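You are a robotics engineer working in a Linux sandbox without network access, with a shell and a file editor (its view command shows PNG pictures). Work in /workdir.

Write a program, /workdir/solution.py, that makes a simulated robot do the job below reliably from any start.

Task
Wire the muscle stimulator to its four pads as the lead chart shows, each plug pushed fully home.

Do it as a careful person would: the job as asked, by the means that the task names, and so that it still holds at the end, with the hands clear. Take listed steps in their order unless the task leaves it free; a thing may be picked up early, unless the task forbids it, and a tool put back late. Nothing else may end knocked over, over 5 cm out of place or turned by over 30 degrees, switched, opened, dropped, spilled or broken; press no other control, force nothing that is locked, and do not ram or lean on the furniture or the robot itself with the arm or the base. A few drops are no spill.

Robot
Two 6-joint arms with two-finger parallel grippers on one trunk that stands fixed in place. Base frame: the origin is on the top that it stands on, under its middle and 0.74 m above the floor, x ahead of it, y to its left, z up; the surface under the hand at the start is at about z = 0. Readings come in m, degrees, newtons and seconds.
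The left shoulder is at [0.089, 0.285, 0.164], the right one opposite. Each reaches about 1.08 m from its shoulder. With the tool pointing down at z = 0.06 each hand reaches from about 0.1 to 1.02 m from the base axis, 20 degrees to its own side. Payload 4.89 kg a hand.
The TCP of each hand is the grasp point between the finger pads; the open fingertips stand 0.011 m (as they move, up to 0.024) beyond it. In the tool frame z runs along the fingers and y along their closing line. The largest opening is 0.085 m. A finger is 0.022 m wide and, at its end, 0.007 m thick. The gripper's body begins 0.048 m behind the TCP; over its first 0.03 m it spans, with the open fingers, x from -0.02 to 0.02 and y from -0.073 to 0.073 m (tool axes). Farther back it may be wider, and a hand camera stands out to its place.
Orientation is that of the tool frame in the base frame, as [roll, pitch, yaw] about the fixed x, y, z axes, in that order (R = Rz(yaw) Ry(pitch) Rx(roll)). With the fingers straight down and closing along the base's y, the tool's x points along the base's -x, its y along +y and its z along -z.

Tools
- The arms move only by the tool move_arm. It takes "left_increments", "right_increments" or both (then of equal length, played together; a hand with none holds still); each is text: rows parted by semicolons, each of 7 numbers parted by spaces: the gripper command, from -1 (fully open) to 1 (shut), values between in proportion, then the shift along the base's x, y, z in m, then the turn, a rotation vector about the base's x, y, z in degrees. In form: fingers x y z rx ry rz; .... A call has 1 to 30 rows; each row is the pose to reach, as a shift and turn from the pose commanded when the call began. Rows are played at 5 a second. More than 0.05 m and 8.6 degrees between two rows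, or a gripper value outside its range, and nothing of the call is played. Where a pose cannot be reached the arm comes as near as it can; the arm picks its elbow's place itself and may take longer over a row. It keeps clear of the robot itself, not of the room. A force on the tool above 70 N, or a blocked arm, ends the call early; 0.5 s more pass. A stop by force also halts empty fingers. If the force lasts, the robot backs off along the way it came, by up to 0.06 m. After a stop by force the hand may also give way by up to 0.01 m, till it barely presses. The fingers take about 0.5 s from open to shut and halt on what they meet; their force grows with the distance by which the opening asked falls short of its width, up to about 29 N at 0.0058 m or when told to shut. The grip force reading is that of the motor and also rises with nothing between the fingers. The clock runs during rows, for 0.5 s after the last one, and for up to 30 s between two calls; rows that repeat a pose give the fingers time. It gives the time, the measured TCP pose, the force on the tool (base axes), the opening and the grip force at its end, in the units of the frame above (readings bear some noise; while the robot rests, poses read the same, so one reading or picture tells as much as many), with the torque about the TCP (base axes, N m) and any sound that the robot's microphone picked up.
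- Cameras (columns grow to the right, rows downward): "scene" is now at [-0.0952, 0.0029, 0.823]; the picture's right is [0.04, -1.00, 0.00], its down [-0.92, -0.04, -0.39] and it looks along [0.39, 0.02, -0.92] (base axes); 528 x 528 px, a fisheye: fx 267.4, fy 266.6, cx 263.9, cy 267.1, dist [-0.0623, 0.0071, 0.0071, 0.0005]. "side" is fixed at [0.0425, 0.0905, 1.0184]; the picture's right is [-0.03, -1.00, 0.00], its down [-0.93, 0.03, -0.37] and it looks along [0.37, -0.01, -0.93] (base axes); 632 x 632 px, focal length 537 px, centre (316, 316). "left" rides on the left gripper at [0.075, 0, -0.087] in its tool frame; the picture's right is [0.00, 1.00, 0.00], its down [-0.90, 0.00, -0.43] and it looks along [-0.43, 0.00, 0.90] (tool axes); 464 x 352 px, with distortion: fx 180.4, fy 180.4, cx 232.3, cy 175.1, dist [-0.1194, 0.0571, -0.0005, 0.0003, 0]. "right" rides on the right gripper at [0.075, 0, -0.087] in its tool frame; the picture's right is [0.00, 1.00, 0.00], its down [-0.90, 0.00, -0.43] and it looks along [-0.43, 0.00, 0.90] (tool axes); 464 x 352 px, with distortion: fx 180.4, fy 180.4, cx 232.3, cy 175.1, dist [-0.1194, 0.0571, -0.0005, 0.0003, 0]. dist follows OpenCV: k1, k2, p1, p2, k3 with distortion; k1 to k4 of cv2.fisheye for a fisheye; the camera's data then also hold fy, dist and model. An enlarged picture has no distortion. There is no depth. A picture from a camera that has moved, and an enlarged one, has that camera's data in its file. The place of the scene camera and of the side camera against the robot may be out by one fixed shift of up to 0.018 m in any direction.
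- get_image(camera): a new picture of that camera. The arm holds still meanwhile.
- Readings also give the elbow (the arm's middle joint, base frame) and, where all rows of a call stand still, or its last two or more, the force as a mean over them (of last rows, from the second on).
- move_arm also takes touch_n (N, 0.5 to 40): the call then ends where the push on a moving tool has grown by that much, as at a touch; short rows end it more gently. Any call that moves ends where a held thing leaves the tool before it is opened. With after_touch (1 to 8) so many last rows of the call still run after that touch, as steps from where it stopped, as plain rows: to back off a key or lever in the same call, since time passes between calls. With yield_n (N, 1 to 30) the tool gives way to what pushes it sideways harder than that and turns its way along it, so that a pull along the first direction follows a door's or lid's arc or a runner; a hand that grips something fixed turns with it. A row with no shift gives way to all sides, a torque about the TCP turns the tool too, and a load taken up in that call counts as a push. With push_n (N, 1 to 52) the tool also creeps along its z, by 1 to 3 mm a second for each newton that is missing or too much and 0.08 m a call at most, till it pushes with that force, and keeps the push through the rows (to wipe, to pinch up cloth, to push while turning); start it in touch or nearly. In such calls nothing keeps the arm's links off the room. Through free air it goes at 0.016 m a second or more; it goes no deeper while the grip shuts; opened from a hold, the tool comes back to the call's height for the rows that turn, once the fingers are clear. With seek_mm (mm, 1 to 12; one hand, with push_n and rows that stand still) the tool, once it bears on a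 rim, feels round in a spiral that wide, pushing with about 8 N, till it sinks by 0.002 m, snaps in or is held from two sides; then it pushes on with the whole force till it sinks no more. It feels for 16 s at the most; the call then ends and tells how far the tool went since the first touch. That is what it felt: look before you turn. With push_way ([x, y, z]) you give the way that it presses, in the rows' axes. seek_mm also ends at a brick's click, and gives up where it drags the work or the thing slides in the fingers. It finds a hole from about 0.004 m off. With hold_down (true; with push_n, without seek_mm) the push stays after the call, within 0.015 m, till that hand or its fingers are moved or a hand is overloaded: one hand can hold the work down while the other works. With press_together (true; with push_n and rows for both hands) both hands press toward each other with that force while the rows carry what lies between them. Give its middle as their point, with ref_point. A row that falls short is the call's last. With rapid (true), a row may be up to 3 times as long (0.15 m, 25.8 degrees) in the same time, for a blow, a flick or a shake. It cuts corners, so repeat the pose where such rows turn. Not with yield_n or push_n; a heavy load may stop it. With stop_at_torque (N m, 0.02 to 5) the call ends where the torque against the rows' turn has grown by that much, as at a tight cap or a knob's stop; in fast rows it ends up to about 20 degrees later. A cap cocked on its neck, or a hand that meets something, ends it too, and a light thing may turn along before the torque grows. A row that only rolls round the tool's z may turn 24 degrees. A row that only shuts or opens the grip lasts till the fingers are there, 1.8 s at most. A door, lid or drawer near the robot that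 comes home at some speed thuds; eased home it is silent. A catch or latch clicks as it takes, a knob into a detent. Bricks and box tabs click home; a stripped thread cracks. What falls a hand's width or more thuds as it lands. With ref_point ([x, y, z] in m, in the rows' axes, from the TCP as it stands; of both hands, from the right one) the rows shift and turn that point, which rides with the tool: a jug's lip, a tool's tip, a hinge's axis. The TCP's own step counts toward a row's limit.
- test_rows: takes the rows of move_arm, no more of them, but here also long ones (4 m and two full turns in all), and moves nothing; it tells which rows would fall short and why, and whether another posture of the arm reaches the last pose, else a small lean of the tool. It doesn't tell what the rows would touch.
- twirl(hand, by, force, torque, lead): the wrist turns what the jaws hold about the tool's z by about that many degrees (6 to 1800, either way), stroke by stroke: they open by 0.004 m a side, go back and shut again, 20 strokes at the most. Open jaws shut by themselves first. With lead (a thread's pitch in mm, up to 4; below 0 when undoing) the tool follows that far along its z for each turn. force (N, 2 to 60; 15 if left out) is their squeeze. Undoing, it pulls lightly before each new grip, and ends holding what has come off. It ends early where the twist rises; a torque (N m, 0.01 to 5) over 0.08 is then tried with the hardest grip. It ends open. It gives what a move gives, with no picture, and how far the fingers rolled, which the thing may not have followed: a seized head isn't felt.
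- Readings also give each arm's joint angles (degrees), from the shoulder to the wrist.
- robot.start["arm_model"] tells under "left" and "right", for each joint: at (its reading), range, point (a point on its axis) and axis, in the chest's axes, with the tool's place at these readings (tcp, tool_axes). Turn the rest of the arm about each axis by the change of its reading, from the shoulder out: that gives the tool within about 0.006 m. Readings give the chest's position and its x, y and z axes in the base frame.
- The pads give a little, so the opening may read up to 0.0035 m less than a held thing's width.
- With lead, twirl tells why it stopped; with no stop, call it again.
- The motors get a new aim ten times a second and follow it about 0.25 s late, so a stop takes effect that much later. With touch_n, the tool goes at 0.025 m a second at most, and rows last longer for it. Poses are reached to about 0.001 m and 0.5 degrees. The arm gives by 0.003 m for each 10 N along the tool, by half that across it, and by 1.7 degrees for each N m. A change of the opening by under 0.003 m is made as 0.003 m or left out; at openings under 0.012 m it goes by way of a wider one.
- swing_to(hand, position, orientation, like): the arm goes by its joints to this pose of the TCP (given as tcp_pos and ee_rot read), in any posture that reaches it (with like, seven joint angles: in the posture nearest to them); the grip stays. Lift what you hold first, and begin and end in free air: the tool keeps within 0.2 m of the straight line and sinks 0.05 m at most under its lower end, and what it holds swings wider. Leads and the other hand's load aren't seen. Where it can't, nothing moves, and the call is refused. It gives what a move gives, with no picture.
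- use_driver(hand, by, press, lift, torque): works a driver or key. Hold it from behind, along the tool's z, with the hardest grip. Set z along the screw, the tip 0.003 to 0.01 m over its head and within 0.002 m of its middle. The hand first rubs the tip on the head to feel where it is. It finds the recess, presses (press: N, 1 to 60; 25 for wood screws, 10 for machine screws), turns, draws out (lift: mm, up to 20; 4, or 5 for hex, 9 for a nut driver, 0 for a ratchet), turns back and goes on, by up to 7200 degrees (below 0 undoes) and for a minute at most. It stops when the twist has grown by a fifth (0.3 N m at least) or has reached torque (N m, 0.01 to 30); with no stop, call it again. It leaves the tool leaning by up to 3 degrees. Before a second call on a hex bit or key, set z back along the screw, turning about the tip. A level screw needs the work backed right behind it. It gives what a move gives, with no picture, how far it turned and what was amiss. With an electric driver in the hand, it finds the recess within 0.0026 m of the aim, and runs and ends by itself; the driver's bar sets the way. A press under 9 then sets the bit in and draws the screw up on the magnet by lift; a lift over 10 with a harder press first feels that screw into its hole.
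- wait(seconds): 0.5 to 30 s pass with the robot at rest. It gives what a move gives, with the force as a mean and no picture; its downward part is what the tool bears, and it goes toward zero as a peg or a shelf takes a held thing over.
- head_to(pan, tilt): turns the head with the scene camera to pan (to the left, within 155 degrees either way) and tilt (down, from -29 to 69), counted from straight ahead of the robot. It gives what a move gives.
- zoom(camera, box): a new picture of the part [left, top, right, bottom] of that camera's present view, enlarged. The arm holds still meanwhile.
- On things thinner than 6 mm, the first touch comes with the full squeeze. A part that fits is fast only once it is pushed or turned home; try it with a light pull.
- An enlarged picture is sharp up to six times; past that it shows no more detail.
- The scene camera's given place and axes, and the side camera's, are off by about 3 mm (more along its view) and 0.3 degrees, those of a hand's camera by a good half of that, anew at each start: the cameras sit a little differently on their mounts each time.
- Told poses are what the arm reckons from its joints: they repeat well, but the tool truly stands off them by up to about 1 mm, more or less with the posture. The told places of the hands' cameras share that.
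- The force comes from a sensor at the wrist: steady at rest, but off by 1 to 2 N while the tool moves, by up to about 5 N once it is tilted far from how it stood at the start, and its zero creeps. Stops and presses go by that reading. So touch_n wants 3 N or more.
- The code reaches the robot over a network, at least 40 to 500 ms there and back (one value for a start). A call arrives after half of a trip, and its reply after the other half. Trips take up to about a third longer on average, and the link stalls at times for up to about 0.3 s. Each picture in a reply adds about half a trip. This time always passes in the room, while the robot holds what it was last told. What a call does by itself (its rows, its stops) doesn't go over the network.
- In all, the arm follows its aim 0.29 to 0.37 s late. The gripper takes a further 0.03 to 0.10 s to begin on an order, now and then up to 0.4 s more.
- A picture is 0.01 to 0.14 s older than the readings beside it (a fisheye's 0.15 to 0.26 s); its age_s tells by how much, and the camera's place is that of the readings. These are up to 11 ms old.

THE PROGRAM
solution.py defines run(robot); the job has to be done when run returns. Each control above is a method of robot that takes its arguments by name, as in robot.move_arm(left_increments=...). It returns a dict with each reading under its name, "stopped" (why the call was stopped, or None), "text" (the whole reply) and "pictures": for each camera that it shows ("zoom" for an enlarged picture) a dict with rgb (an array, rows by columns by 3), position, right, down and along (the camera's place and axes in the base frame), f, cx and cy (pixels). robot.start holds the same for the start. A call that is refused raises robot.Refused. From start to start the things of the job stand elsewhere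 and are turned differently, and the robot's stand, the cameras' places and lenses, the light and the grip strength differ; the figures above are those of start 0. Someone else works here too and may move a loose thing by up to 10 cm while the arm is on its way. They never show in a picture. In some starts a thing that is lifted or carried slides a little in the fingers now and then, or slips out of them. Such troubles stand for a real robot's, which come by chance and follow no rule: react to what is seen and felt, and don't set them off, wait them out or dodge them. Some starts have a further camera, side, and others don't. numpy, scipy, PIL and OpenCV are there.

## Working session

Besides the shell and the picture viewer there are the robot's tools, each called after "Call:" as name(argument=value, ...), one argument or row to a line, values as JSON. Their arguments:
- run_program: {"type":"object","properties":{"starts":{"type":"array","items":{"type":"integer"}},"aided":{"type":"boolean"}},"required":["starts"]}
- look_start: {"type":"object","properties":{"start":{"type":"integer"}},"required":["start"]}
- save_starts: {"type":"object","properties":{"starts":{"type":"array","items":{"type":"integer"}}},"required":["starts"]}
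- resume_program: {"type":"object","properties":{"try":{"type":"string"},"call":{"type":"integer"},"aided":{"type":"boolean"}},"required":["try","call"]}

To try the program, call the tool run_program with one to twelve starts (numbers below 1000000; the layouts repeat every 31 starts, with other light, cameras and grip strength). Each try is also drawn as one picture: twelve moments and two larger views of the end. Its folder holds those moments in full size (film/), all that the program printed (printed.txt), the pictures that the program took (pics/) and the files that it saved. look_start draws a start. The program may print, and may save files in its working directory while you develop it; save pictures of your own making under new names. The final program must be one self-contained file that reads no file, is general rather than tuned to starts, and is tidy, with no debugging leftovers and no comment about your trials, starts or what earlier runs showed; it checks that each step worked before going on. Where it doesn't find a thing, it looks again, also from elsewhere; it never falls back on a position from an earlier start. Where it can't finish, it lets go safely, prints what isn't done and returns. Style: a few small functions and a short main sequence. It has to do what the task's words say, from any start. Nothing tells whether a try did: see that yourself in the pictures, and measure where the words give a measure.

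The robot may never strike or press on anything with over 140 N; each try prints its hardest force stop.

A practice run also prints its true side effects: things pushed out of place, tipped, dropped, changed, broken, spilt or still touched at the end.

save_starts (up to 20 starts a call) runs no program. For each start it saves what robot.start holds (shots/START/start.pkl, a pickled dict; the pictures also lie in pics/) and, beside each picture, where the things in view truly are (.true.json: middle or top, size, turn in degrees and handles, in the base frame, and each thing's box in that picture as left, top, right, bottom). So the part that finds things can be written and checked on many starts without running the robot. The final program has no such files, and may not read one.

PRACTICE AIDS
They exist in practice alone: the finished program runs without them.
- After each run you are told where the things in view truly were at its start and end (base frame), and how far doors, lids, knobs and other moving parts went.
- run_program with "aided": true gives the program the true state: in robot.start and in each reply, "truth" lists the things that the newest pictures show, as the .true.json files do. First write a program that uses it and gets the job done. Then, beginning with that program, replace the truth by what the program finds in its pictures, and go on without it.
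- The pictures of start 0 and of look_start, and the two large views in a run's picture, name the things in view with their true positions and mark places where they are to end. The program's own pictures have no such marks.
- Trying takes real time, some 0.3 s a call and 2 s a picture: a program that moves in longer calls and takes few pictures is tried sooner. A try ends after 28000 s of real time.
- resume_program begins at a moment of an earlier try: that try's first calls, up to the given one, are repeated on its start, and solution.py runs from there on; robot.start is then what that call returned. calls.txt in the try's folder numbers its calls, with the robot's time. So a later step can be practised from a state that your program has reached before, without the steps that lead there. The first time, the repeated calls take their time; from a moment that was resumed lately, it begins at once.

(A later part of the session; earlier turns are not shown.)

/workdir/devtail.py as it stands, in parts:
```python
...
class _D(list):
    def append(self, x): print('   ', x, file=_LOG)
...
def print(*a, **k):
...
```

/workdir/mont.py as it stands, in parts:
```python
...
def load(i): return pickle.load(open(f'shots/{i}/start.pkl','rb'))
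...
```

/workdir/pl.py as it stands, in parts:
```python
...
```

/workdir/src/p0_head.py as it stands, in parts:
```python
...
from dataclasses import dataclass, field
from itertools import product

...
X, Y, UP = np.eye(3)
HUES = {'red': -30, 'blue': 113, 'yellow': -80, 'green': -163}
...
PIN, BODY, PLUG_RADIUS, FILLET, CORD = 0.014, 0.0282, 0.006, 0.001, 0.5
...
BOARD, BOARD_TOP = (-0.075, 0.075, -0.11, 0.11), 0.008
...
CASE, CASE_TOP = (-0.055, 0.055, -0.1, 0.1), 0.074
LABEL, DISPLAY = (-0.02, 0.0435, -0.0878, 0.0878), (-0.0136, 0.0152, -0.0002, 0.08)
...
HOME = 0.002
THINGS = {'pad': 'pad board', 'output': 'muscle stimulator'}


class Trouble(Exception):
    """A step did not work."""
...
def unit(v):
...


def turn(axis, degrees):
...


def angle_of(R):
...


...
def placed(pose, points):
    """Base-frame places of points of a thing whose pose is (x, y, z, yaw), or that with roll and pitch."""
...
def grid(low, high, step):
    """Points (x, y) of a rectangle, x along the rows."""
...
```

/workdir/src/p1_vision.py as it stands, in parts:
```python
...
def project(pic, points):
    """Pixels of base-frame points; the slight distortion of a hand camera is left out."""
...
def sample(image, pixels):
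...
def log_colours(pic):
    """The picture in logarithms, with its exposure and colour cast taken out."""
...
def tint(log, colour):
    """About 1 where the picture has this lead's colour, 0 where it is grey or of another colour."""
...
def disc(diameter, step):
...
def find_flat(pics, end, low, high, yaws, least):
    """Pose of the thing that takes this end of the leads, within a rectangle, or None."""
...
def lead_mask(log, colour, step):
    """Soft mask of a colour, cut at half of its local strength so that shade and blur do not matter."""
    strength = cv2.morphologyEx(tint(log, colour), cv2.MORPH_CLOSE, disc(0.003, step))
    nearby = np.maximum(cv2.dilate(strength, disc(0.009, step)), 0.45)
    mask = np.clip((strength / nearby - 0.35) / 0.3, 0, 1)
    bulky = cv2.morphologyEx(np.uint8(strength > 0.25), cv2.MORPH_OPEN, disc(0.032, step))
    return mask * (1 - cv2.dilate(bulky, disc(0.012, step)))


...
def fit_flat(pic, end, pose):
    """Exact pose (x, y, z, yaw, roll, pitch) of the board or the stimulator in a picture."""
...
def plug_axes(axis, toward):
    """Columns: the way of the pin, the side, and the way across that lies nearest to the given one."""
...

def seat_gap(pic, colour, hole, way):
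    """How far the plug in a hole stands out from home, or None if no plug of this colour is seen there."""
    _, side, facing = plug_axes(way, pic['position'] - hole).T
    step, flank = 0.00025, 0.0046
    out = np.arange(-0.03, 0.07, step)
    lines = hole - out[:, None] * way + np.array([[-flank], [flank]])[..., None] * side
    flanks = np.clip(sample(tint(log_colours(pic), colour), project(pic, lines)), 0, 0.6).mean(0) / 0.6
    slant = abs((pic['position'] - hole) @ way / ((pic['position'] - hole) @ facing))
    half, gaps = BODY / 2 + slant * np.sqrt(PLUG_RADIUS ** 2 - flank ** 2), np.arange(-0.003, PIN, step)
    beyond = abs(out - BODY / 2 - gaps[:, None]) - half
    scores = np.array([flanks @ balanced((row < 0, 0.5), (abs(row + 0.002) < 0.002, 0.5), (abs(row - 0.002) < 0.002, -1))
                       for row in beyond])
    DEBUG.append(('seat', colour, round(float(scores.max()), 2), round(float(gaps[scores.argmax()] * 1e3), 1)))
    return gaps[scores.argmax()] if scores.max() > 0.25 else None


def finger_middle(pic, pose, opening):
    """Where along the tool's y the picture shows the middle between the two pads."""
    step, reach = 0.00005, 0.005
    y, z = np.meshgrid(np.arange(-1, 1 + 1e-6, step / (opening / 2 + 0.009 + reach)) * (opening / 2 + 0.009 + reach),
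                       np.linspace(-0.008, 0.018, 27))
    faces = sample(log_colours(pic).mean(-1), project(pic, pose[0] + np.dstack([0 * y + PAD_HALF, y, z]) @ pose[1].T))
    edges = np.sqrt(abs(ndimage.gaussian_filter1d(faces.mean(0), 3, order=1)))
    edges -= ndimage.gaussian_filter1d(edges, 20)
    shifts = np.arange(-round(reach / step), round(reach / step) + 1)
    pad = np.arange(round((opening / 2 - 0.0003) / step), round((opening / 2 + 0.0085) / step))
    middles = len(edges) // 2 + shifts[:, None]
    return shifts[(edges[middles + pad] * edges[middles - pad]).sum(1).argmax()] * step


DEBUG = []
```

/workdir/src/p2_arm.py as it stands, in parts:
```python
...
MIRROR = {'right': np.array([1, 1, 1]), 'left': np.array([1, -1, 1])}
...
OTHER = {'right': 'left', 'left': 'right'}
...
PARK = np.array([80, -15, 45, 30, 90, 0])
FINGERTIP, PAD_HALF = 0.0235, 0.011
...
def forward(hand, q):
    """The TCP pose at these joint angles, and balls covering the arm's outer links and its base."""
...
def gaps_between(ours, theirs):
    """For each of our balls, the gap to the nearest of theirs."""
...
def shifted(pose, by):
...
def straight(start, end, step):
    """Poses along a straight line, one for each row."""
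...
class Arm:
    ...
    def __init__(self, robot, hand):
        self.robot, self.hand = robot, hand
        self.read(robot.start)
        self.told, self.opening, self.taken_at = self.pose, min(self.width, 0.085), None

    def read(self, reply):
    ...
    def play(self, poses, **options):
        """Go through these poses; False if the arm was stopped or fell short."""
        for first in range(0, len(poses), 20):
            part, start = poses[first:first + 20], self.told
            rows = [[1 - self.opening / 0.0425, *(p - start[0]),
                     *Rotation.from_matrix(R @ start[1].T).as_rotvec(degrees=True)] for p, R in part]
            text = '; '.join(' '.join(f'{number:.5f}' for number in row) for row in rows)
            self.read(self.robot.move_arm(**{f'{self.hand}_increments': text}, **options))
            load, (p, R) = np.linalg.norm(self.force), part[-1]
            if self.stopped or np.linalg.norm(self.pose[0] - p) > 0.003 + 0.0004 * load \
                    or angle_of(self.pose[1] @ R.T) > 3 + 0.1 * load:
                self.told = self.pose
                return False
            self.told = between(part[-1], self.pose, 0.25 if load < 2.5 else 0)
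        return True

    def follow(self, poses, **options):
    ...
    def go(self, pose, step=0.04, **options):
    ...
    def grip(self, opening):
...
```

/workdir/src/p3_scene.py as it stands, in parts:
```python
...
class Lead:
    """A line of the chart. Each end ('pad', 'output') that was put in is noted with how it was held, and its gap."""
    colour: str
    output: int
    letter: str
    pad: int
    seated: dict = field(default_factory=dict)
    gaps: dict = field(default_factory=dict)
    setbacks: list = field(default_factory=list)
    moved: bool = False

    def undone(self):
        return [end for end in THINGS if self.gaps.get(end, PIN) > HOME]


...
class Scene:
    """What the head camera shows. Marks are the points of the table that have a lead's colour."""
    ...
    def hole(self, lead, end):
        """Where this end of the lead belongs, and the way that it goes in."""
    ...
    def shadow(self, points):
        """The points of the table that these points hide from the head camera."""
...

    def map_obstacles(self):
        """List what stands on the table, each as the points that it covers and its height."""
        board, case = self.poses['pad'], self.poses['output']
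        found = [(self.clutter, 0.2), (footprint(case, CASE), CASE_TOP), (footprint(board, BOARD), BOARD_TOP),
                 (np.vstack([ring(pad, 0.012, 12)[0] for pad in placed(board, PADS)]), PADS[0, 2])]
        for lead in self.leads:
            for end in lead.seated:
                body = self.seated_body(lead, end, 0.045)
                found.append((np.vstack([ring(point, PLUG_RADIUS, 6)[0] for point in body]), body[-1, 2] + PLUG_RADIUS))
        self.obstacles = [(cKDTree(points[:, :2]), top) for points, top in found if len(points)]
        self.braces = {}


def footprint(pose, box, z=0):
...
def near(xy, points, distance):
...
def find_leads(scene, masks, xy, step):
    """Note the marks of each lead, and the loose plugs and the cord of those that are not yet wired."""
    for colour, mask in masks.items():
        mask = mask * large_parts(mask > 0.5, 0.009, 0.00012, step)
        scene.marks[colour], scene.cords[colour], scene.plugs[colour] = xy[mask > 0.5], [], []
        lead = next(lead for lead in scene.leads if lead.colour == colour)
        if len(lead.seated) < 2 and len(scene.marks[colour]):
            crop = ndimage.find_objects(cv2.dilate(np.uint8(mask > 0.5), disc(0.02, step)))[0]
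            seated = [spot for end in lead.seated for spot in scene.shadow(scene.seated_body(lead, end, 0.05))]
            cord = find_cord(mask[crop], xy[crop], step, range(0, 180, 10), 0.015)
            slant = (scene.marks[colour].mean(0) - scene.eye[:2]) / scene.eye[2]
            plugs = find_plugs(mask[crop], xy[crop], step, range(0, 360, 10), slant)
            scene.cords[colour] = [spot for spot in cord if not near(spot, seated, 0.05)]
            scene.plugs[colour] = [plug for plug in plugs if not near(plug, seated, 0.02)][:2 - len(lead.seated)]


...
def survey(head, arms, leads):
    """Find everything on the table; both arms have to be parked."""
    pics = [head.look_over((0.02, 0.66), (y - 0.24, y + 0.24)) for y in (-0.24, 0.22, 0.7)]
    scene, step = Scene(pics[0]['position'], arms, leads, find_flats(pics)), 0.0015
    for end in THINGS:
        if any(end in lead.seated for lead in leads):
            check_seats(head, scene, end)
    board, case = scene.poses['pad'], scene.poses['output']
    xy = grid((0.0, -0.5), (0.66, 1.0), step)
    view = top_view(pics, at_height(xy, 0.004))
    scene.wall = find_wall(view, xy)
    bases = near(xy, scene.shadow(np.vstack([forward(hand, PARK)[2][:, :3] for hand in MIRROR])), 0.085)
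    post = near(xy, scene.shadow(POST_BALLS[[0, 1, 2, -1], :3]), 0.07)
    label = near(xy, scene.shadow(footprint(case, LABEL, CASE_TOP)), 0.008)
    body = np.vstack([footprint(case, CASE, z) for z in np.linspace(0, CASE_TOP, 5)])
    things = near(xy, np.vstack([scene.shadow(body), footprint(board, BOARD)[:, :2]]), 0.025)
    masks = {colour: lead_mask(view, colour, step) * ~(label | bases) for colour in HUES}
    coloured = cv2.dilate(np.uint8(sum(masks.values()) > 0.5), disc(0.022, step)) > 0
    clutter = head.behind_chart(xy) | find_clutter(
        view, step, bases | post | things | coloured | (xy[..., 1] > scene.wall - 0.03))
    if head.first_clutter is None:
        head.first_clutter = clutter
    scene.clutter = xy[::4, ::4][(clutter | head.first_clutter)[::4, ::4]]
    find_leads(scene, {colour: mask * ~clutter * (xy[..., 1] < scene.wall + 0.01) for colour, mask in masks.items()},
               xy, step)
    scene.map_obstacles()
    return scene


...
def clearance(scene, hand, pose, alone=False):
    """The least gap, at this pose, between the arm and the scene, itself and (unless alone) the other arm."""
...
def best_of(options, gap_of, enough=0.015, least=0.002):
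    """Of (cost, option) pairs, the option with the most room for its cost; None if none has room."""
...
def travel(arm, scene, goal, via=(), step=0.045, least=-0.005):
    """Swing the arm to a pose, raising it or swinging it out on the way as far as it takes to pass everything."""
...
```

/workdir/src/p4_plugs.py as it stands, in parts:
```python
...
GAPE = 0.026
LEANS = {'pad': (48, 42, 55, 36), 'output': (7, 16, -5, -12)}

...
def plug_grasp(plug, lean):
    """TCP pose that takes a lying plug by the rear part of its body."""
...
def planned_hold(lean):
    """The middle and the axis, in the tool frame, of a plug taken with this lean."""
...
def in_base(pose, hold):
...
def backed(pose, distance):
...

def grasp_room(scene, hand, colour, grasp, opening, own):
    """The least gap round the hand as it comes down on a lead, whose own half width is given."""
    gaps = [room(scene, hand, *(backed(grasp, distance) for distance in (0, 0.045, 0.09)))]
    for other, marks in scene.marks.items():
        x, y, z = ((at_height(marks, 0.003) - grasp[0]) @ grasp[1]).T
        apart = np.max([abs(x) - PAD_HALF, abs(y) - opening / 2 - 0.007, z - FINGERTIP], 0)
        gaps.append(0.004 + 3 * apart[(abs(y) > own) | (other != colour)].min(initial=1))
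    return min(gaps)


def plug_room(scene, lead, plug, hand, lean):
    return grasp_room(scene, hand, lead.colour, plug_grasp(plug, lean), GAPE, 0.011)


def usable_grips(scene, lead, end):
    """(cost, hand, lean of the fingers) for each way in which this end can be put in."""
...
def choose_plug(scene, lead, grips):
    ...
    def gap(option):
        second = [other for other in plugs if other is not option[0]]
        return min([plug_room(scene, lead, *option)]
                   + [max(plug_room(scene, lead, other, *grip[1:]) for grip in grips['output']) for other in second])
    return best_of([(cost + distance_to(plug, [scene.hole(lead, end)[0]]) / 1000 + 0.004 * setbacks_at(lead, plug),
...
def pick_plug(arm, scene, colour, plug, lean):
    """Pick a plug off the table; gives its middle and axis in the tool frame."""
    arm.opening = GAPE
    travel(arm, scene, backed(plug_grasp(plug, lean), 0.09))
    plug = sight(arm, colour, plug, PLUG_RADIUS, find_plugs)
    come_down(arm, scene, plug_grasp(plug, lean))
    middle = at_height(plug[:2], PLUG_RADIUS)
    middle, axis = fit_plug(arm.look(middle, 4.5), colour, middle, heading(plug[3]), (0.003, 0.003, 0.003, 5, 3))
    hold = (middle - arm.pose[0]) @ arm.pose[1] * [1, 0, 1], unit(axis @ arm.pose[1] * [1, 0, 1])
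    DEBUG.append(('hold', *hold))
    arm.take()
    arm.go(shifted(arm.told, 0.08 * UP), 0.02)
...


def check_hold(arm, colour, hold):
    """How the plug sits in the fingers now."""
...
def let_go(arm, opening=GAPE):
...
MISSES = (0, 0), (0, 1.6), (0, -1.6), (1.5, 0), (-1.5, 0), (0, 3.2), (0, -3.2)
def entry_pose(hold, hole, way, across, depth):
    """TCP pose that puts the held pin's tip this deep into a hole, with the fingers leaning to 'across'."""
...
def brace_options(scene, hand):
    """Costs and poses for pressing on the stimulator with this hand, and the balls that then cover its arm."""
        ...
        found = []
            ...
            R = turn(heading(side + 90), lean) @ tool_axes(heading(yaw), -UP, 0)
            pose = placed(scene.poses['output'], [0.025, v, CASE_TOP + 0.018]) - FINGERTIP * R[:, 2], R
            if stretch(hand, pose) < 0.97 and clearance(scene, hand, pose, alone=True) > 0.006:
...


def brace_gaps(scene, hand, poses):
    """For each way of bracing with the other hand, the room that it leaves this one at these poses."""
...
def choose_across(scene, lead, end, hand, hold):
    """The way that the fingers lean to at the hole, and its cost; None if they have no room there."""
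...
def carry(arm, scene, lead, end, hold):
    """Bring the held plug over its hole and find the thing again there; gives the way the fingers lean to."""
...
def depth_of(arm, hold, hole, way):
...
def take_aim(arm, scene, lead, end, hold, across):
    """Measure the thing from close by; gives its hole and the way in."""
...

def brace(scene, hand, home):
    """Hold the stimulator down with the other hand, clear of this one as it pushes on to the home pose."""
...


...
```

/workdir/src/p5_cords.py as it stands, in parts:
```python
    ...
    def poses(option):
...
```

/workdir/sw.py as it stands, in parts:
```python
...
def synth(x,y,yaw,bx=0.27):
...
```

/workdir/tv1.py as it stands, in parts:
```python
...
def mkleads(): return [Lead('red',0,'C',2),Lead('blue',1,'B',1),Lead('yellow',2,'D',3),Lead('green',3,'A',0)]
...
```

```bash
cd /workdir && python - <<'E'
s=open('src/p1_vision.py').read()
s=s.replace('''    nearby = np.maximum(cv2.dilate(strength, disc(0.009, step)), 0.45)
    mask = np.clip((strength / nearby - 0.35) / 0.3, 0, 1)
''','''    nearby = cv2.dilate(strength, disc(0.009, step))
    mask = np.clip((strength / np.maximum(nearby, 0.45) - 0.35) / 0.3, 0, 1) * (nearby > 0.38)
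''')
open('src/p1_vision.py','w').write(s)
E
python pl.py; cat > seat2.py <<'E'
from tv import *
from tv1 import mkleads
import sys,tv
# score(best)-score(home) against the truth
for run in sys.argv[1:]:
  T={}
  for f in sorted(glob.glob(f'runs/{run}/z*.pkl')):
    z=pickle.load(open(f,'rb'))
    if not z['who'].startswith(('look<run','look<check_seats')) or not z['truth']: continue
    pic=z['pic']; mid=[pic['rgb'].shape[1]/2,pic['rgb'].shape[0]/2]
    c=pic['position']+pic['along']*(0.04-pic['position'][2])/pic['along'][2]
    best=None
    for end,least in (('pad',0.45),('output',0.35)):
        DEBUG.clear(); pose=find_flat([pic],end,c[:2]-0.15,c[:2]+0.15,np.arange(-21,22,3),least)
        if pose is not None:
            d=np.linalg.norm(project(pic,pose[:3])-mid)
            if best is None or d<best[0]: best=(d,end,pose)
    if not best: continue
    _,end,pose=best; pose=fit_flat(pic,end,pose); sc=Scene.__new__(Scene); sc.poses={end:pose}; out=[]
    for l in mkleads():
        h,w=sc.hole(l,end); g=seat_gap(pic,l.colour,h,w)
        tg=[p['centre'] for p in z['truth'] if p['name']==l.colour+' plug' and np.linalg.norm(h-0.016*w-p['centre'])<0.016]
        d=DEBUG[-1]; out.append((f"{l.colour[0]} {d[2]:.2f} {d[4]:.2f} {d[3] if g is not None else '-'}/"+(f'{(tg[0][2]-0.04)*1e3:.0f}' if tg and end=='pad' else 'in' if tg else '-')).ljust(22))
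    print(f[-8:-4],end[:3],*out)
E
python - <<'E'
s=open('/workdir/src/p1_vision.py').read()
a=s.index('def seat_gap'); b=s.index('def finger_middle')
s=s[:a]+'''def seat_gap(pic, colour, hole, way):
    """How far the plug in a hole stands out from home, or None if no plug of this colour is seen there."""
    _, side, facing = plug_axes(way, pic['position'] - hole).T
    step, flank = 0.00025, 0.0046
    out = np.arange(-0.03, 0.07, step)
    lines = hole - out[:, None] * way + np.array([[-flank], [flank]])[..., None] * side
    log = sample(log_colours(pic), project(pic, lines))
    hidden = np.clip(np.max([tint(log, other) for other in HUES if other != colour], 0) / 0.3 - 0.5, 0, 1)
    seen = 1.02 - ndimage.maximum_filter1d(hidden, 9)
    flanks, seen = (np.clip(tint(log, colour) / 0.6, 0, 1) * seen).sum(0), seen.sum(0)
    slant = abs((pic['position'] - hole) @ way / ((pic['position'] - hole) @ facing))
    half, gaps = BODY / 2 + slant * np.sqrt(PLUG_RADIUS ** 2 - flank ** 2), np.arange(-0.003, PIN, step)
    beyond = abs(out - BODY / 2 - gaps[:, None]) - half
    zones = (beyond < 0, 0.5), (abs(beyond + 0.002) < 0.002, 0.5), (abs(beyond - 0.002) < 0.002, -1)
    scores = sum(weight * (zone @ flanks) / (zone @ seen) for zone, weight in zones)
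    DEBUG.append(('seat', colour, round(float(scores.max()), 2), round(float(gaps[scores.argmax()] * 1e3), 1), round(float(scores[gaps < 0.0012].max()), 2)))
    return gaps[scores.argmax()] if scores.max() > 0.25 else None


'''+s[b:]
open('/workdir/src/p1_vision.py','w').write(s)
E
python seat2.py 021_start0 018_start11
```

```text
 0 r 0.91 0.90               b 0.90 0.85               y 0.92 0.91 0.44! 0.41!   g 0.89 0.88               0
 1 r 0.76 0.73               b 0.90 0.89               y 0.39! 0.38! 0.37!       g 0.90 0.90               0
 2 r 0.79 0.79               b 0.90 0.89               y 0.89 0.87 0.44! 0.36!   g 0.91                    0
 3 r 0.93 0.92               b 0.90 0.89               y 0.87 0.86 0.36!         g 0.88 0.88               0
 4 r 0.70 0.68 0.50! 0.38!   b 0.90 0.90               y                         g 0.90 0.89               0
 5 r 0.91 0.90               b 0.88 0.87               y 0.89 0.86 0.37! 0.36!   g 0.86                    0
 6 r 0.94 0.92               b 0.91 0.90               y 0.81 0.78 0.52! 0.42!   g 0.86                    0
 7 r 0.82 0.80 0.58! 0.57!   b 0.93 0.92 0.91! 0.91!   y 0.93! 0.93! 0.55! 0.55! g 0.85 0.63! 0.59! 0.48   0
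 8 r 0.94 0.94               b 0.91 0.90               y 0.89 0.82 0.45!         g 0.77 0.36!              0
 9 r 0.85 0.82               b 0.83 0.83               y 0.84 0.84               g 0.92 0.91               0
10 r 0.81 0.81               b 0.90 0.88               y 0.93 0.93 0.42! 0.41!   g 0.92 0.91               0
z019 pad r 0.63 0.24 6.3/6      b 0.00 0.00 -/-        y 0.00 0.00 -/-        g 0.00 0.00 -/-       
z026 pad r 0.65 0.65 0.8/-      b 0.00 0.00 -/-        y 0.00 0.00 -/-        g 0.00 0.00 -/-       
z037 pad r 0.66 0.66 0.3/-      b 0.00 0.00 -/-        y 0.00 0.00 -/-        g 0.00 0.00 -/-       
z038 out r 0.74 0.74 -0.5/in    b 0.00 0.00 -/-        y 0.00 0.00 -/-        g 0.00 0.00 -/-       
z049 pad r 0.67 0.67 0.3/-      b 0.72 0.72 0.8/-      y 0.00 0.00 -/-        g 0.00 0.00 -/-       
z050 out r 0.75 0.75 -0.5/in    b 0.00 0.00 -/-        y 0.00 0.00 -/-        g 0.00 0.00 -/-       
z061 pad r 0.67 0.67 0.3/-      b 0.77 0.77 0.5/-      y 0.00 0.00 -/-        g 0.00 0.00 -/-       
z062 out r 0.75 0.75 -0.5/in    b 0.89 0.26 4.8/in     y 0.00 0.00 -/-        g 0.00 0.00 -/-       
z069 pad r 0.66 0.66 0.3/-      b 0.76 0.76 0.5/-      y 0.00 0.00 -/-        g 0.00 0.00 -/-       
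z070 out r 0.75 0.75 -0.2/in    b 0.92 0.92 -0.5/in    y 0.00 0.00 -/-        g 0.00 0.00 -/-       
z075 pad r 0.67 0.67 0.0/-      b 0.76 0.76 0.3/-      y 0.00 0.00 -/-        g 0.00 0.00 -/-       
z076 out r 0.77 0.77 -0.2/in    b 0.92 0.92 -0.5/in    y 0.00 0.00 -/-        g 0.00 0.00 -/-       
z087 pad r 0.70 0.70 0.3/-      b 0.74 0.74 0.3/-      y 0.68 0.37 4.5/5      g 0.01 0.00 -/-       
z088 out r 0.76 0.76 -0.2/in    b 0.92 0.92 -0.5/in    y 0.00 0.00 -/-        g 0.00 0.00 -/-       
z095 pad r 0.69 0.69 0.3/-      b 0.77 0.77 0.3/-      y 0.64 0.64 0.3/-      g 0.01 0.00 -/-       
z096 out r 0.77 0.77 -0.2/in    b 0.92 0.92 -0.5/in    y 0.00 0.00 -/-        g 0.00 0.00 -/-       
z107 pad r 0.71 0.71 0.3/-      b 0.77 0.77 0.0/-      y 0.63 0.63 0.3/-      g 0.00 0.00 -/-       
z108 out r 0.76 0.76 -0.2/in    b 0.68 0.68 -0.5/in    y 0.91 0.91 -0.5/in    g 0.00 0.00 -/-       
z113 pad r 0.71 0.71 0.0/-      b 0.76 0.76 0.3/-      y 0.63 0.63 0.3/-      g 0.00 0.00 -/-       
z114 out r 0.76 0.76 -0.2/in    b 0.69 0.69 -0.5/in    y 0.91 0.91 -0.5/in    g 0.00 0.00 -/-       
z119 pad r 0.71 0.71 0.3/-      b 0.77 0.77 0.3/-      y 0.63 0.63 0.5/-      g 0.00 0.00 -/-       
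z120 out r 0.76 0.76 -0.5/in    b 0.69 0.69 -0.5/in    y 0.90 0.90 -0.5/in    g 0.00 0.00 -/-       
z131 pad r 0.71 0.71 0.3/-      b 0.79 0.79 0.5/-      y 0.63 0.63 0.5/-      g 0.72 0.69 1.8/-     
z132 out r 0.81 0.81 -0.2/in    b 0.66 0.66 -0.7/in    y 0.78 0.78 -0.5/in    g 0.20 0.09 -/-       
z142 pad r 0.71 0.71 0.3/-      b 0.79 0.79 0.3/-      y 0.64 0.64 0.5/-      g 0.71 0.71 1.0/-     
z143 out r 0.80 0.80 -0.2/in    b 0.66 0.66 -0.7/in    y 0.77 0.77 -0.5/in    g 0.18 0.18 -/-       
z154 pad r 0.72 0.72 0.3/-      b 0.79 0.79 0.3/-      y 0.64 0.64 0.5/-      g 0.71 0.71 1.3/-     
z155 out r 0.80 0.80 -0.5/in    b 0.64 0.61 13.8/in    y 0.76 0.76 -0.5/in    g 0.91 0.91 -0.7/in   
z162 pad r 0.70 0.70 0.3/-      b 0.78 0.78 0.3/-      y 0.65 0.65 0.3/-      g 0.73 0.66 2.0/-     
z163 out r 0.83 0.83 -0.5/in    b 0.82 0.82 -0.5/in    y 0.76 0.76 -0.2/in    g 0.91 0.91 -0.5/in   
z170 pad r 0.70 0.70 0.3/-      b 0.79 0.79 0.3/-      y 0.64 0.64 0.3/-      g 0.72 0.71 1.5/-     
z171 out r 0.81 0.81 -0.5/in    b 0.85 0.85 -0.5/in    y 0.78 0.78 -0.5/in    g 0.90 0.90 -0.5/in   
z019 pad r 0.76 0.76 -0.2/-     b 0.04 -0.02 -/-       y 0.00 0.00 -/-        g 0.00 0.00 -/-       
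z030 pad r 0.79 0.79 -0.2/-     b 0.03 -0.02 -/-       y 0.00 0.00 -/-        g 0.00 0.00 -/-       
z038 pad r 0.75 0.75 -0.5/-     b 0.03 -0.01 -/-       y 0.00 0.00 -/-        g 0.00 0.00 -/-       
z050 pad r 0.77 0.77 -0.2/-     b 0.81 0.81 0.5/-      y 0.00 0.00 -/-        g 0.00 0.00 -/-       
z062 pad r 0.79 0.79 -0.2/-     b 0.82 0.82 0.5/-      y 0.00 0.00 -/-        g 0.00 0.00 -/-       
z070 pad r 0.79 0.79 -0.2/-     b 0.81 0.81 0.5/-      y 0.00 0.00 -/-        g 0.00 0.00 -/-       
z082 pad r 0.78 0.78 -0.2/-     b 0.78 0.78 0.0/-      y 0.74 0.74 -0.7/-     g 0.00 0.00 -/-       
z094 pad r 0.74 0.74 -0.2/-     b 0.77 0.77 0.3/-      y 0.74 0.74 -0.5/0     g 0.00 0.00 -/-       
z102 pad r 0.72 0.72 0.0/-      b 0.76 0.76 0.3/-      y 0.75 0.75 -0.5/-     g 0.00 0.00 -/-       
z108 pad r 0.74 0.74 0.0/-      b 0.76 0.76 0.3/-      y 0.74 0.74 -0.5/-     g 0.00 0.00 -/-       
z114 pad r 0.74 0.74 0.0/-      b 0.76 0.76 0.3/-      y 0.74 0.74 -0.5/-     g 0.00 0.00 -/-       
z122 pad r 0.72 0.72 0.0/-      b 0.75 0.75 0.3/-      y 0.75 0.75 -0.5/-     g 0.00 0.00 -/-       
z134 pad r 0.70 0.70 0.3/-      b 0.76 0.76 0.3/-      y 0.76 0.76 -0.2/-     g 0.70 0.70 -1.2/-    
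```

```bash
cd /workdir && cp -r src src_021 && python - <<'E'
def edit(name, *pairs):
    s=open(f'src/{name}').read()
    for a,b in pairs:
        assert s.count(a)==1,(name,a[:60],s.count(a))
        s=s.replace(a,b)
    open(f'src/{name}','w').write(s)
def between(name,a,b,new):
    s=open(f'src/{name}').read(); i=s.index(a); j=s.index(b,i) if b else len(s)
    open(f'src/{name}','w').write(s[:i]+new+s[j:])
open('ed.py','w').write('''def edit(name, *pairs):
    s=open(f'src/{name}').read()
    for a,b in pairs:
        assert s.count(a)==1,(name,a[:60],s.count(a))
        s=s.replace(a,b)
    open(f'src/{name}','w').write(s)
def between(name,a,b,new):
    s=open(f'src/{name}').read(); i=s.index(a); j=s.index(b,i) if b else len(s)
    open(f'src/{name}','w').write(s[:i]+new+s[j:])
''')
edit('p0_head.py',("THINGS = {'pad': 'pad board', 'output': 'muscle stimulator'}\n","THINGS = {'pad': 'pad board', 'output': 'muscle stimulator'}\nSHAPES = {'pad': (BOARD, BOARD_TOP), 'output': (CASE, CASE_TOP)}\n"),
 ("from itertools import product","from itertools import product, takewhile"))
edit('p1_vision.py',("""    DEBUG.append(('seat', colour, round(float(scores.max()), 2), round(float(gaps[scores.argmax()] * 1e3), 1), round(float(scores[gaps < 0.0012].max()), 2)))
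    return gaps[scores.argmax()] if scores.max() > 0.25 else None
""","""    DEBUG.append(('seat', colour, round(float(scores.max()), 2), round(float(gaps[scores.argmax()] * 1e3), 1), round(float(scores[gaps < 0.0012].max()), 2)))
    return gaps[np.argmax(scores + 0.13 * (gaps < HOME - 0.0007))] if scores.max() > 0.33 else None
"""))
edit('p2_arm.py',("""        self.told, self.opening, self.taken_at = self.pose, min(self.width, 0.085), None
""","""        self.told, self.opening, self.taken_at, self.bracing = self.pose, min(self.width, 0.085), None, False
"""),
("""            self.read(self.robot.move_arm(**{f'{self.hand}_increments': text}, **options))
""","""            try:
                self.read(self.robot.move_arm(**{f'{self.hand}_increments': text}, **options))
            except self.robot.Refused as refusal:
                raise Trouble(f'a move of the {self.hand} arm was refused: {refusal}') from refusal
"""))
edit('p3_scene.py',("""    moved: bool = False
""","""    pulls: int = 0
    moved: bool = False
"""),
("""    def map_obstacles(self):
""","""    def cover(self, end):
        \"\"\"The points of the table that the board or the stimulator stands on or hides.\"\"\"
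        box, top = SHAPES[end]
        return self.shadow(np.vstack([footprint(self.poses[end], box, z) for z in np.linspace(0, top, 5)]))

    def map_obstacles(self):
"""),
("""    \"\"\"Note the marks of each lead, and the loose plugs and the cord of those that are not yet wired.\"\"\"
""","""    \"\"\"Note the marks, the cord and the loose plugs of each lead.\"\"\"
"""),
("        if len(lead.seated) < 2 and len(scene.marks[colour]):","        if len(scene.marks[colour]):"),
("""    board, case = scene.poses['pad'], scene.poses['output']
    xy = grid((0.0, -0.5), (0.66, 1.0), step)
""","""    xy = grid((0.0, -0.5), (0.66, 1.0), step)
"""),
("""    label = near(xy, scene.shadow(footprint(case, LABEL, CASE_TOP)), 0.008)
    body = np.vstack([footprint(case, CASE, z) for z in np.linspace(0, CASE_TOP, 5)])
    things = near(xy, np.vstack([scene.shadow(body), footprint(board, BOARD)[:, :2]]), 0.025)
    masks = {colour: lead_mask(view, colour, step) * ~(label | bases) for colour in HUES}
""","""    label = near(xy, scene.shadow(footprint(scene.poses['output'], LABEL, CASE_TOP)), 0.008)
    things = near(xy, np.vstack([scene.cover(end) for end in THINGS]), 0.025)
    masks = {colour: lead_mask(view, colour, step) * ~label for colour in HUES}
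    masks['blue'] *= ~near(xy, scene.shadow(np.vstack([forward(hand, PARK)[2][3:, :3] for hand in MIRROR])), 0.085)
"""))
edit('p4_plugs.py',("'output': (7, 16, -5, -12)}","'output': (7, 16, -5, -12, -20)}"),
("""def grasp_room(scene, hand, colour, grasp, opening, own):
    \"\"\"The least gap round the hand as it comes down on a lead, whose own half width is given.\"\"\"
""","""def grasp_room(scene, hand, colour, grasp, opening, own):
    \"\"\"The least gap round the hand as it comes down on a lead, leaving out that lead within this half width.\"\"\"
"""),
("""def plug_room(scene, lead, plug, hand, lean):
    return grasp_room(scene, hand, lead.colour, plug_grasp(plug, lean), GAPE, 0.011)
""","""def plug_room(scene, lead, plug, hand, lean, own=0.011):
    return grasp_room(scene, hand, lead.colour, plug_grasp(plug, lean), GAPE, own)
"""),
("max(plug_room(scene, lead, other, *grip[1:]) for grip","max(plug_room(scene, lead, other, *grip[1:], 1) for grip"),
("""    hold = (middle - arm.pose[0]) @ arm.pose[1] * [1, 0, 1], unit(axis @ arm.pose[1] * [1, 0, 1])
""","""    sag = turn(Y, 0.5 + lean / 20)  # The weight of the cord turns the plug a little in the fingers.
    hold = (middle - arm.pose[0]) @ arm.pose[1] * [1, 0, 1], sag @ unit(axis @ arm.pose[1] * [1, 0, 1])
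"""))
between('p4_plugs.py','def brace(scene, hand, home):',None,'''def brace(scene, hand, way):
    """Set the other hand on the stimulator, in line with this one's push and clear of it."""
    arm, at = scene.arms[OTHER[hand]], scene.arms[hand].pose
    options = []
    for (cost, pose, _), gap in zip(brace_options(scene, arm.hand), brace_gaps(scene, hand, [at, shifted(at, 0.01 * way)])):
        aside = np.cross(backed(pose, -FINGERTIP)[0] - at[0], way)[2]
        options.append((cost + 1.5 * aside ** 2, (pose, gap)))
    for _ in range(4):
        choice = best_of(options, lambda option: min(option[1], 0.015 + clearance(scene, arm.hand, backed(option[0], 0.06))),
                         0.025, -0.005)
        if choice is None:
            break
        arm.opening = 0.012
        try:
            travel(arm, scene, backed(choice[0], 0.06))
        except Trouble:
            options = [pair for pair in options if angle_of(pair[1][0][1] @ choice[0][1].T) > 35]
            continue
        arm.bracing = True
        arm.go(choice[0], 0.02)
        return arm
    raise Trouble('there is no room to hold the stimulator')


def bear_down(arm):
    arm.play([arm.told] * 9, push_n=32, push_way=[0, 0, -1], hold_down=True)
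    if arm.force[2] < 15:
        raise Trouble(f'the {arm.hand} hand does not bear on the stimulator')


def find_hole(arm, hold, hole, way, across):
    """Try the pin lightly at and round the aim; True once it enters."""
    for miss in MISSES:
        aim = hole + plug_axes(way, across)[:, 1:] @ miss / 1000
        arm.follow([entry_pose(hold, aim, way, across, -0.0025)])
        arm.play(straight(arm.told, entry_pose(hold, aim, way, across, 0.007), 0.001), touch_n=6)
        DEBUG.append(('peck', miss, round(float(depth_of(arm, hold, hole, way)) * 1e3, 1), hold))
        if depth_of(arm, hold, hole, way) > 0.0027:
            return True
        arm.follow([entry_pose(hold, aim, way, across, -0.005)])
    return False


def push_home(scene, arm, end, hold, hole, way):
    """Push the entered plug home and let go; where it binds, a new grip lets it set itself straight."""
    helper = brace(scene, arm.hand, way) if end == 'output' else None
    for again in (False, True):
        if again:
            arm.grip(0.017)
            arm.grip(0)
        if helper:
            bear_down(helper)
        left = max(PIN - depth_of(arm, hold, hole, way), 0.002)
        arm.play(straight(arm.told, shifted(arm.told, (left + 0.009) * way), 0.0016), touch_n=15)
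        if abs(arm.force @ way) > 6:
            arm.play([shifted(arm.pose, -0.0005 * way)])
        DEBUG.append(('pushed', round(float(depth_of(arm, hold, hole, way)) * 1e3, 1), (in_base(arm.pose, hold)[0] + BODY / 2 * in_base(arm.pose, hold)[1] - hole) @ plug_axes(way, arm.pose[1][:, 2]) * 1e3))
        if depth_of(arm, hold, hole, way) > PIN - 0.001:
            break
    let_go(arm)


def plug_in(scene, lead, plug, hand, lean):
    """Pick up a plug and put it into the lead's next hole."""
    arm, end = scene.arms[hand], lead.undone()[0]
    hold = pick_plug(arm, scene, lead.colour, plug, lean)
    across = carry(arm, scene, lead, end, hold)
    for _ in range(2):
        hole, way = take_aim(arm, scene, lead, end, hold, across)
        hold = check_hold(arm, lead.colour, hold)
        before = entry_pose(hold, hole, way, across, -0.012)
        above = shifted(before, 0.068 * UP * (end == 'output'))
        arm.follow(straight(arm.told, above, 0.03) + straight(above, before, 0.025))
        if find_hole(arm, hold, hole, way, across):
            lead.seated[end], arm.taken_at = (hand, hold), None
            return push_home(scene, arm, end, hold, hole, way)
        arm.follow([before] + straight(before, above, 0.025))
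    raise Trouble(f'the {lead.colour} plug does not enter its hole')


def push_again(scene, lead, end):
    """Take hold of a plug that stands out of its hole, and push it home."""
    hand, hold = lead.seated[end]
    arm = scene.arms[hand]
    arm.opening = GAPE
    across = carry(arm, scene, lead, end, hold)
    hole, way = take_aim(arm, scene, lead, end, hold, across)
    grasp = entry_pose(hold, hole, way, across, PIN - lead.gaps[end])
    arm.go(backed(grasp, 0.04), 0.03)
    arm.go(grasp, 0.005, touch_n=8)
    arm.grip(0)
    if not 0.009 < arm.width < 0.0165:
        raise Trouble(f'the {lead.colour} plug is not in the fingers')
    push_home(scene, arm, end, hold, hole, way)
''')
edit('p4_plugs.py',("""            pose = placed(scene.poses['output'], [0.025, v, CASE_TOP + 0.018])""","""            pose = placed(scene.poses['output'], [0.025, v, CASE_TOP + 0.02])"""))
E
cat > sw2.py <<'E'
from sw import *
yaw=float(sys.argv[1])
for y in (0.35,0.4,0.45,0.5,0.55):
  for x in (0.29,0.31,0.33,0.35):
    t0=time.time(); line=f'{x} {y} '
    for k in range(4):
        sc=synth(x,y,yaw); l=sc.leads[k]
        for o in sc.leads:
            if o is not l: o.seated={'pad':0,'output':0}
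        l.seated={'pad':0}; sc.map_obstacles()
        try:
            g=sorted(usable_grips(sc,l,'output')); c,hand,lean=g[0]; hold=planned_hold(lean); ac=choose_across(sc,l,'output',hand,hold)[0]; h,w=sc.hole(l,'output')
            o=f"{hand[0]}{lean}/{np.degrees(np.arcsin(ac[1])):.0f} ({sum(a[1]=='right' for a in g)}{sum(a[1]=='left' for a in g)})"
            sc.arms[hand].set(entry_pose(hold,h,w,ac,0.006)); A=brace(sc,hand,w); o+=f' g{(gaps_between(A.balls,sc.arms[hand].balls).min())*1e3:.0f}'
        except Trouble as t: o=str(t)[-18:]
        line+='| '+o.ljust(19)
    print(line,f'{time.time()-t0:.0f}s',flush=True)
E
(python sw2.py 8 > /tmp/a.txt 2>&1 &); python sw2.py -8 > /tmp/b.txt 2>&1; sleep 8; cat /tmp/a.txt; echo; cat /tmp/b.txt
```

```text
0.29 0.35 | ut is out of reach | r16/25 (11) g38    | l7/25 (23) g80     | l7/15 (54) g62      9s
0.31 0.35 | r7/25 (11) g43     | r16/25 (21) g42    | r16/10 (53) g39    | l7/15 (54) g62      11s
0.33 0.35 | r7/20 (22) g44     | r7/25 (43) g43     | r7/15 (54) g56     | l7/10 (54) g51      10s
0.35 0.35 | r7/20 (22) g33     | r7/20 (44) g45     | r7/15 (54) g59     | r7/5 (54) g49       10s
0.29 0.4 | ut is out of reach | ut is out of reach | ut is out of reach | l7/25 (53) g70      6s
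0.31 0.4 | l-20/5 (01) g62    | r-5/25 (11) g30    | r-5/15 (20) g50    | l7/25 (53) g70      10s
0.33 0.4 | l-20/0 (01) g58    | r16/25 (22) g42    | r7/25 (51) g41     | l7/20 (53) g60      10s
0.35 0.4 | r7/25 (12) g43     | r16/25 (32) g45    | r7/20 (52) g49     | r7/15 (53) g59      10s
0.29 0.45 | l-12/-44 (02) g30  | ut is out of reach | ut is out of reach | l7/40 (33) g64      9s
0.31 0.45 | l-20/0 (03) g67    | l-20/0 (01) g50    | ut is out of reach | r7/30 (41) g40      8s
0.33 0.45 | l-12/0 (03) g39    | l-12/0 (02) g62    | r-5/20 (21) g45    | r7/30 (52) g33      9s
0.35 0.45 | l-12/0 (04) g39    | l-12/0 (12) g62    | r-5/15 (31) g50    | r7/25 (52) g52      9s
0.29 0.5 | l-20/0 (02) g35    | l-20/0 (01) g41    | ut is out of reach | r-20/20 (31) g43    9s
0.31 0.5 | l-5/-5 (05) g50    | l-12/-5 (02) g54   | ut is out of reach | r-12/30 (20) g49    8s
0.33 0.5 | old the stimulator | l-12/0 (03) g57    | l-12/-5 (01) g30   | r-5/35 (31) g49     12s
0.35 0.5 | l7/-20 (05) g50    | l-5/-5 (03) g64    | l-5/-5 (02) g37    | r7/40 (42) g42      9s
0.29 0.55 | ut is out of reach | l-20/5 (01) g38    | ut is out of reach | r-20/44 (10) g40    6s
0.31 0.55 | l-12/5 (03) g27    | l-12/0 (02) g47    | l-12/-5 (01) g30   | r-20/25 (20) g46    9s
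0.33 0.55 | l7/-5 (05) g26     | l7/-20 (04) g28    | l-5/-5 (02) g37    | r-12/25 (30) g41    9s
0.35 0.55 | l7/-5 (05) g48     | l7/-10 (05) g59    | l-5/-5 (02) g37    | r-12/30 (30) g59    8s

0.29 0.35 | ut is out of reach | l-20/5 (01) g52    | r-12/5 (30) g39    | l7/30 (55) g68      9s
0.31 0.35 | l-20/0 (02) g58    | r-5/20 (11) g34    | r-5/15 (30) g54    | l7/30 (55) g68      10s
0.33 0.35 | l-12/0 (03) g44    | r-5/20 (12) g42    | r7/20 (52) g44     | r7/20 (55) g46      9s
0.35 0.35 | r7/25 (13) g26     | l-5/-5 (43) g66    | r7/20 (53) g52     | r7/10 (55) g46      9s
0.29 0.4 | l-20/-20 (03) g38  | ut is out of reach | ut is out of reach | r-5/25 (45) g32     8s
0.31 0.4 | l-12/-30 (03) g44  | l-20/0 (01) g56    | ut is out of reach | l-5/30 (55) g70     9s
0.33 0.4 | l-12/0 (04) g44    | l-12/0 (02) g55    | r-12/5 (31) g36    | r7/30 (55) g46      9s
0.35 0.4 | l-12/0 (05) g44    | l-5/-5 (13) g66    | r-5/15 (32) g49    | r7/30 (55) g48      8s
0.29 0.45 | l7/-35 (05) g50    | ut is out of reach | ut is out of reach | r-12/44 (20) g41    7s
0.31 0.45 | l7/-30 (05) g50    | l-20/0 (01) g56    | ut is out of reach | r-5/30 (33) g40     8s
0.33 0.45 | l7/-25 (05) g47    | l-5/-20 (03) g57   | l-20/-10 (01) g32  | r-5/35 (43) g52     9s
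0.35 0.45 | l7/-10 (05) g65    | l-5/-5 (03) g64    | l-12/-5 (22) g34   | r-12/0 (43) g30     10s
0.29 0.5 | l-12/0 (02) g43    | l-20/-5 (01) g39   | ut is out of reach | ut is out of reach  7s
0.31 0.5 | old the stimulator | l-5/-20 (03) g39   | ut is out of reach | r-20/44 (21) g56    9s
0.33 0.5 | l7/-5 (05) g59     | l7/-20 (05) g57    | l-5/-20 (03) g48   | r-12/44 (31) g32    9s
0.35 0.5 | l7/-5 (05) g56     | l7/-10 (05) g52    | l-5/-5 (03) g41    | r-12/40 (32) g38    9s
0.29 0.55 | l-20/5 (01) g41    | l-20/0 (01) g45    | ut is out of reach | ut is out of reach  6s
0.31 0.55 | l-12/0 (04) g49    | l-5/0 (03) g40     | l-5/-5 (02) g36    | ut is out of reach  8s
0.33 0.55 | l7/-5 (05) g34     | l7/-5 (05) g43     | old the stimulator | r-20/49 (10) g29    10s
0.35 0.55 | l7/0 (05) g54      | l7/-5 (05) g68     | l7/-10 (05) g60    | r-20/15 (10) g43    9s
```

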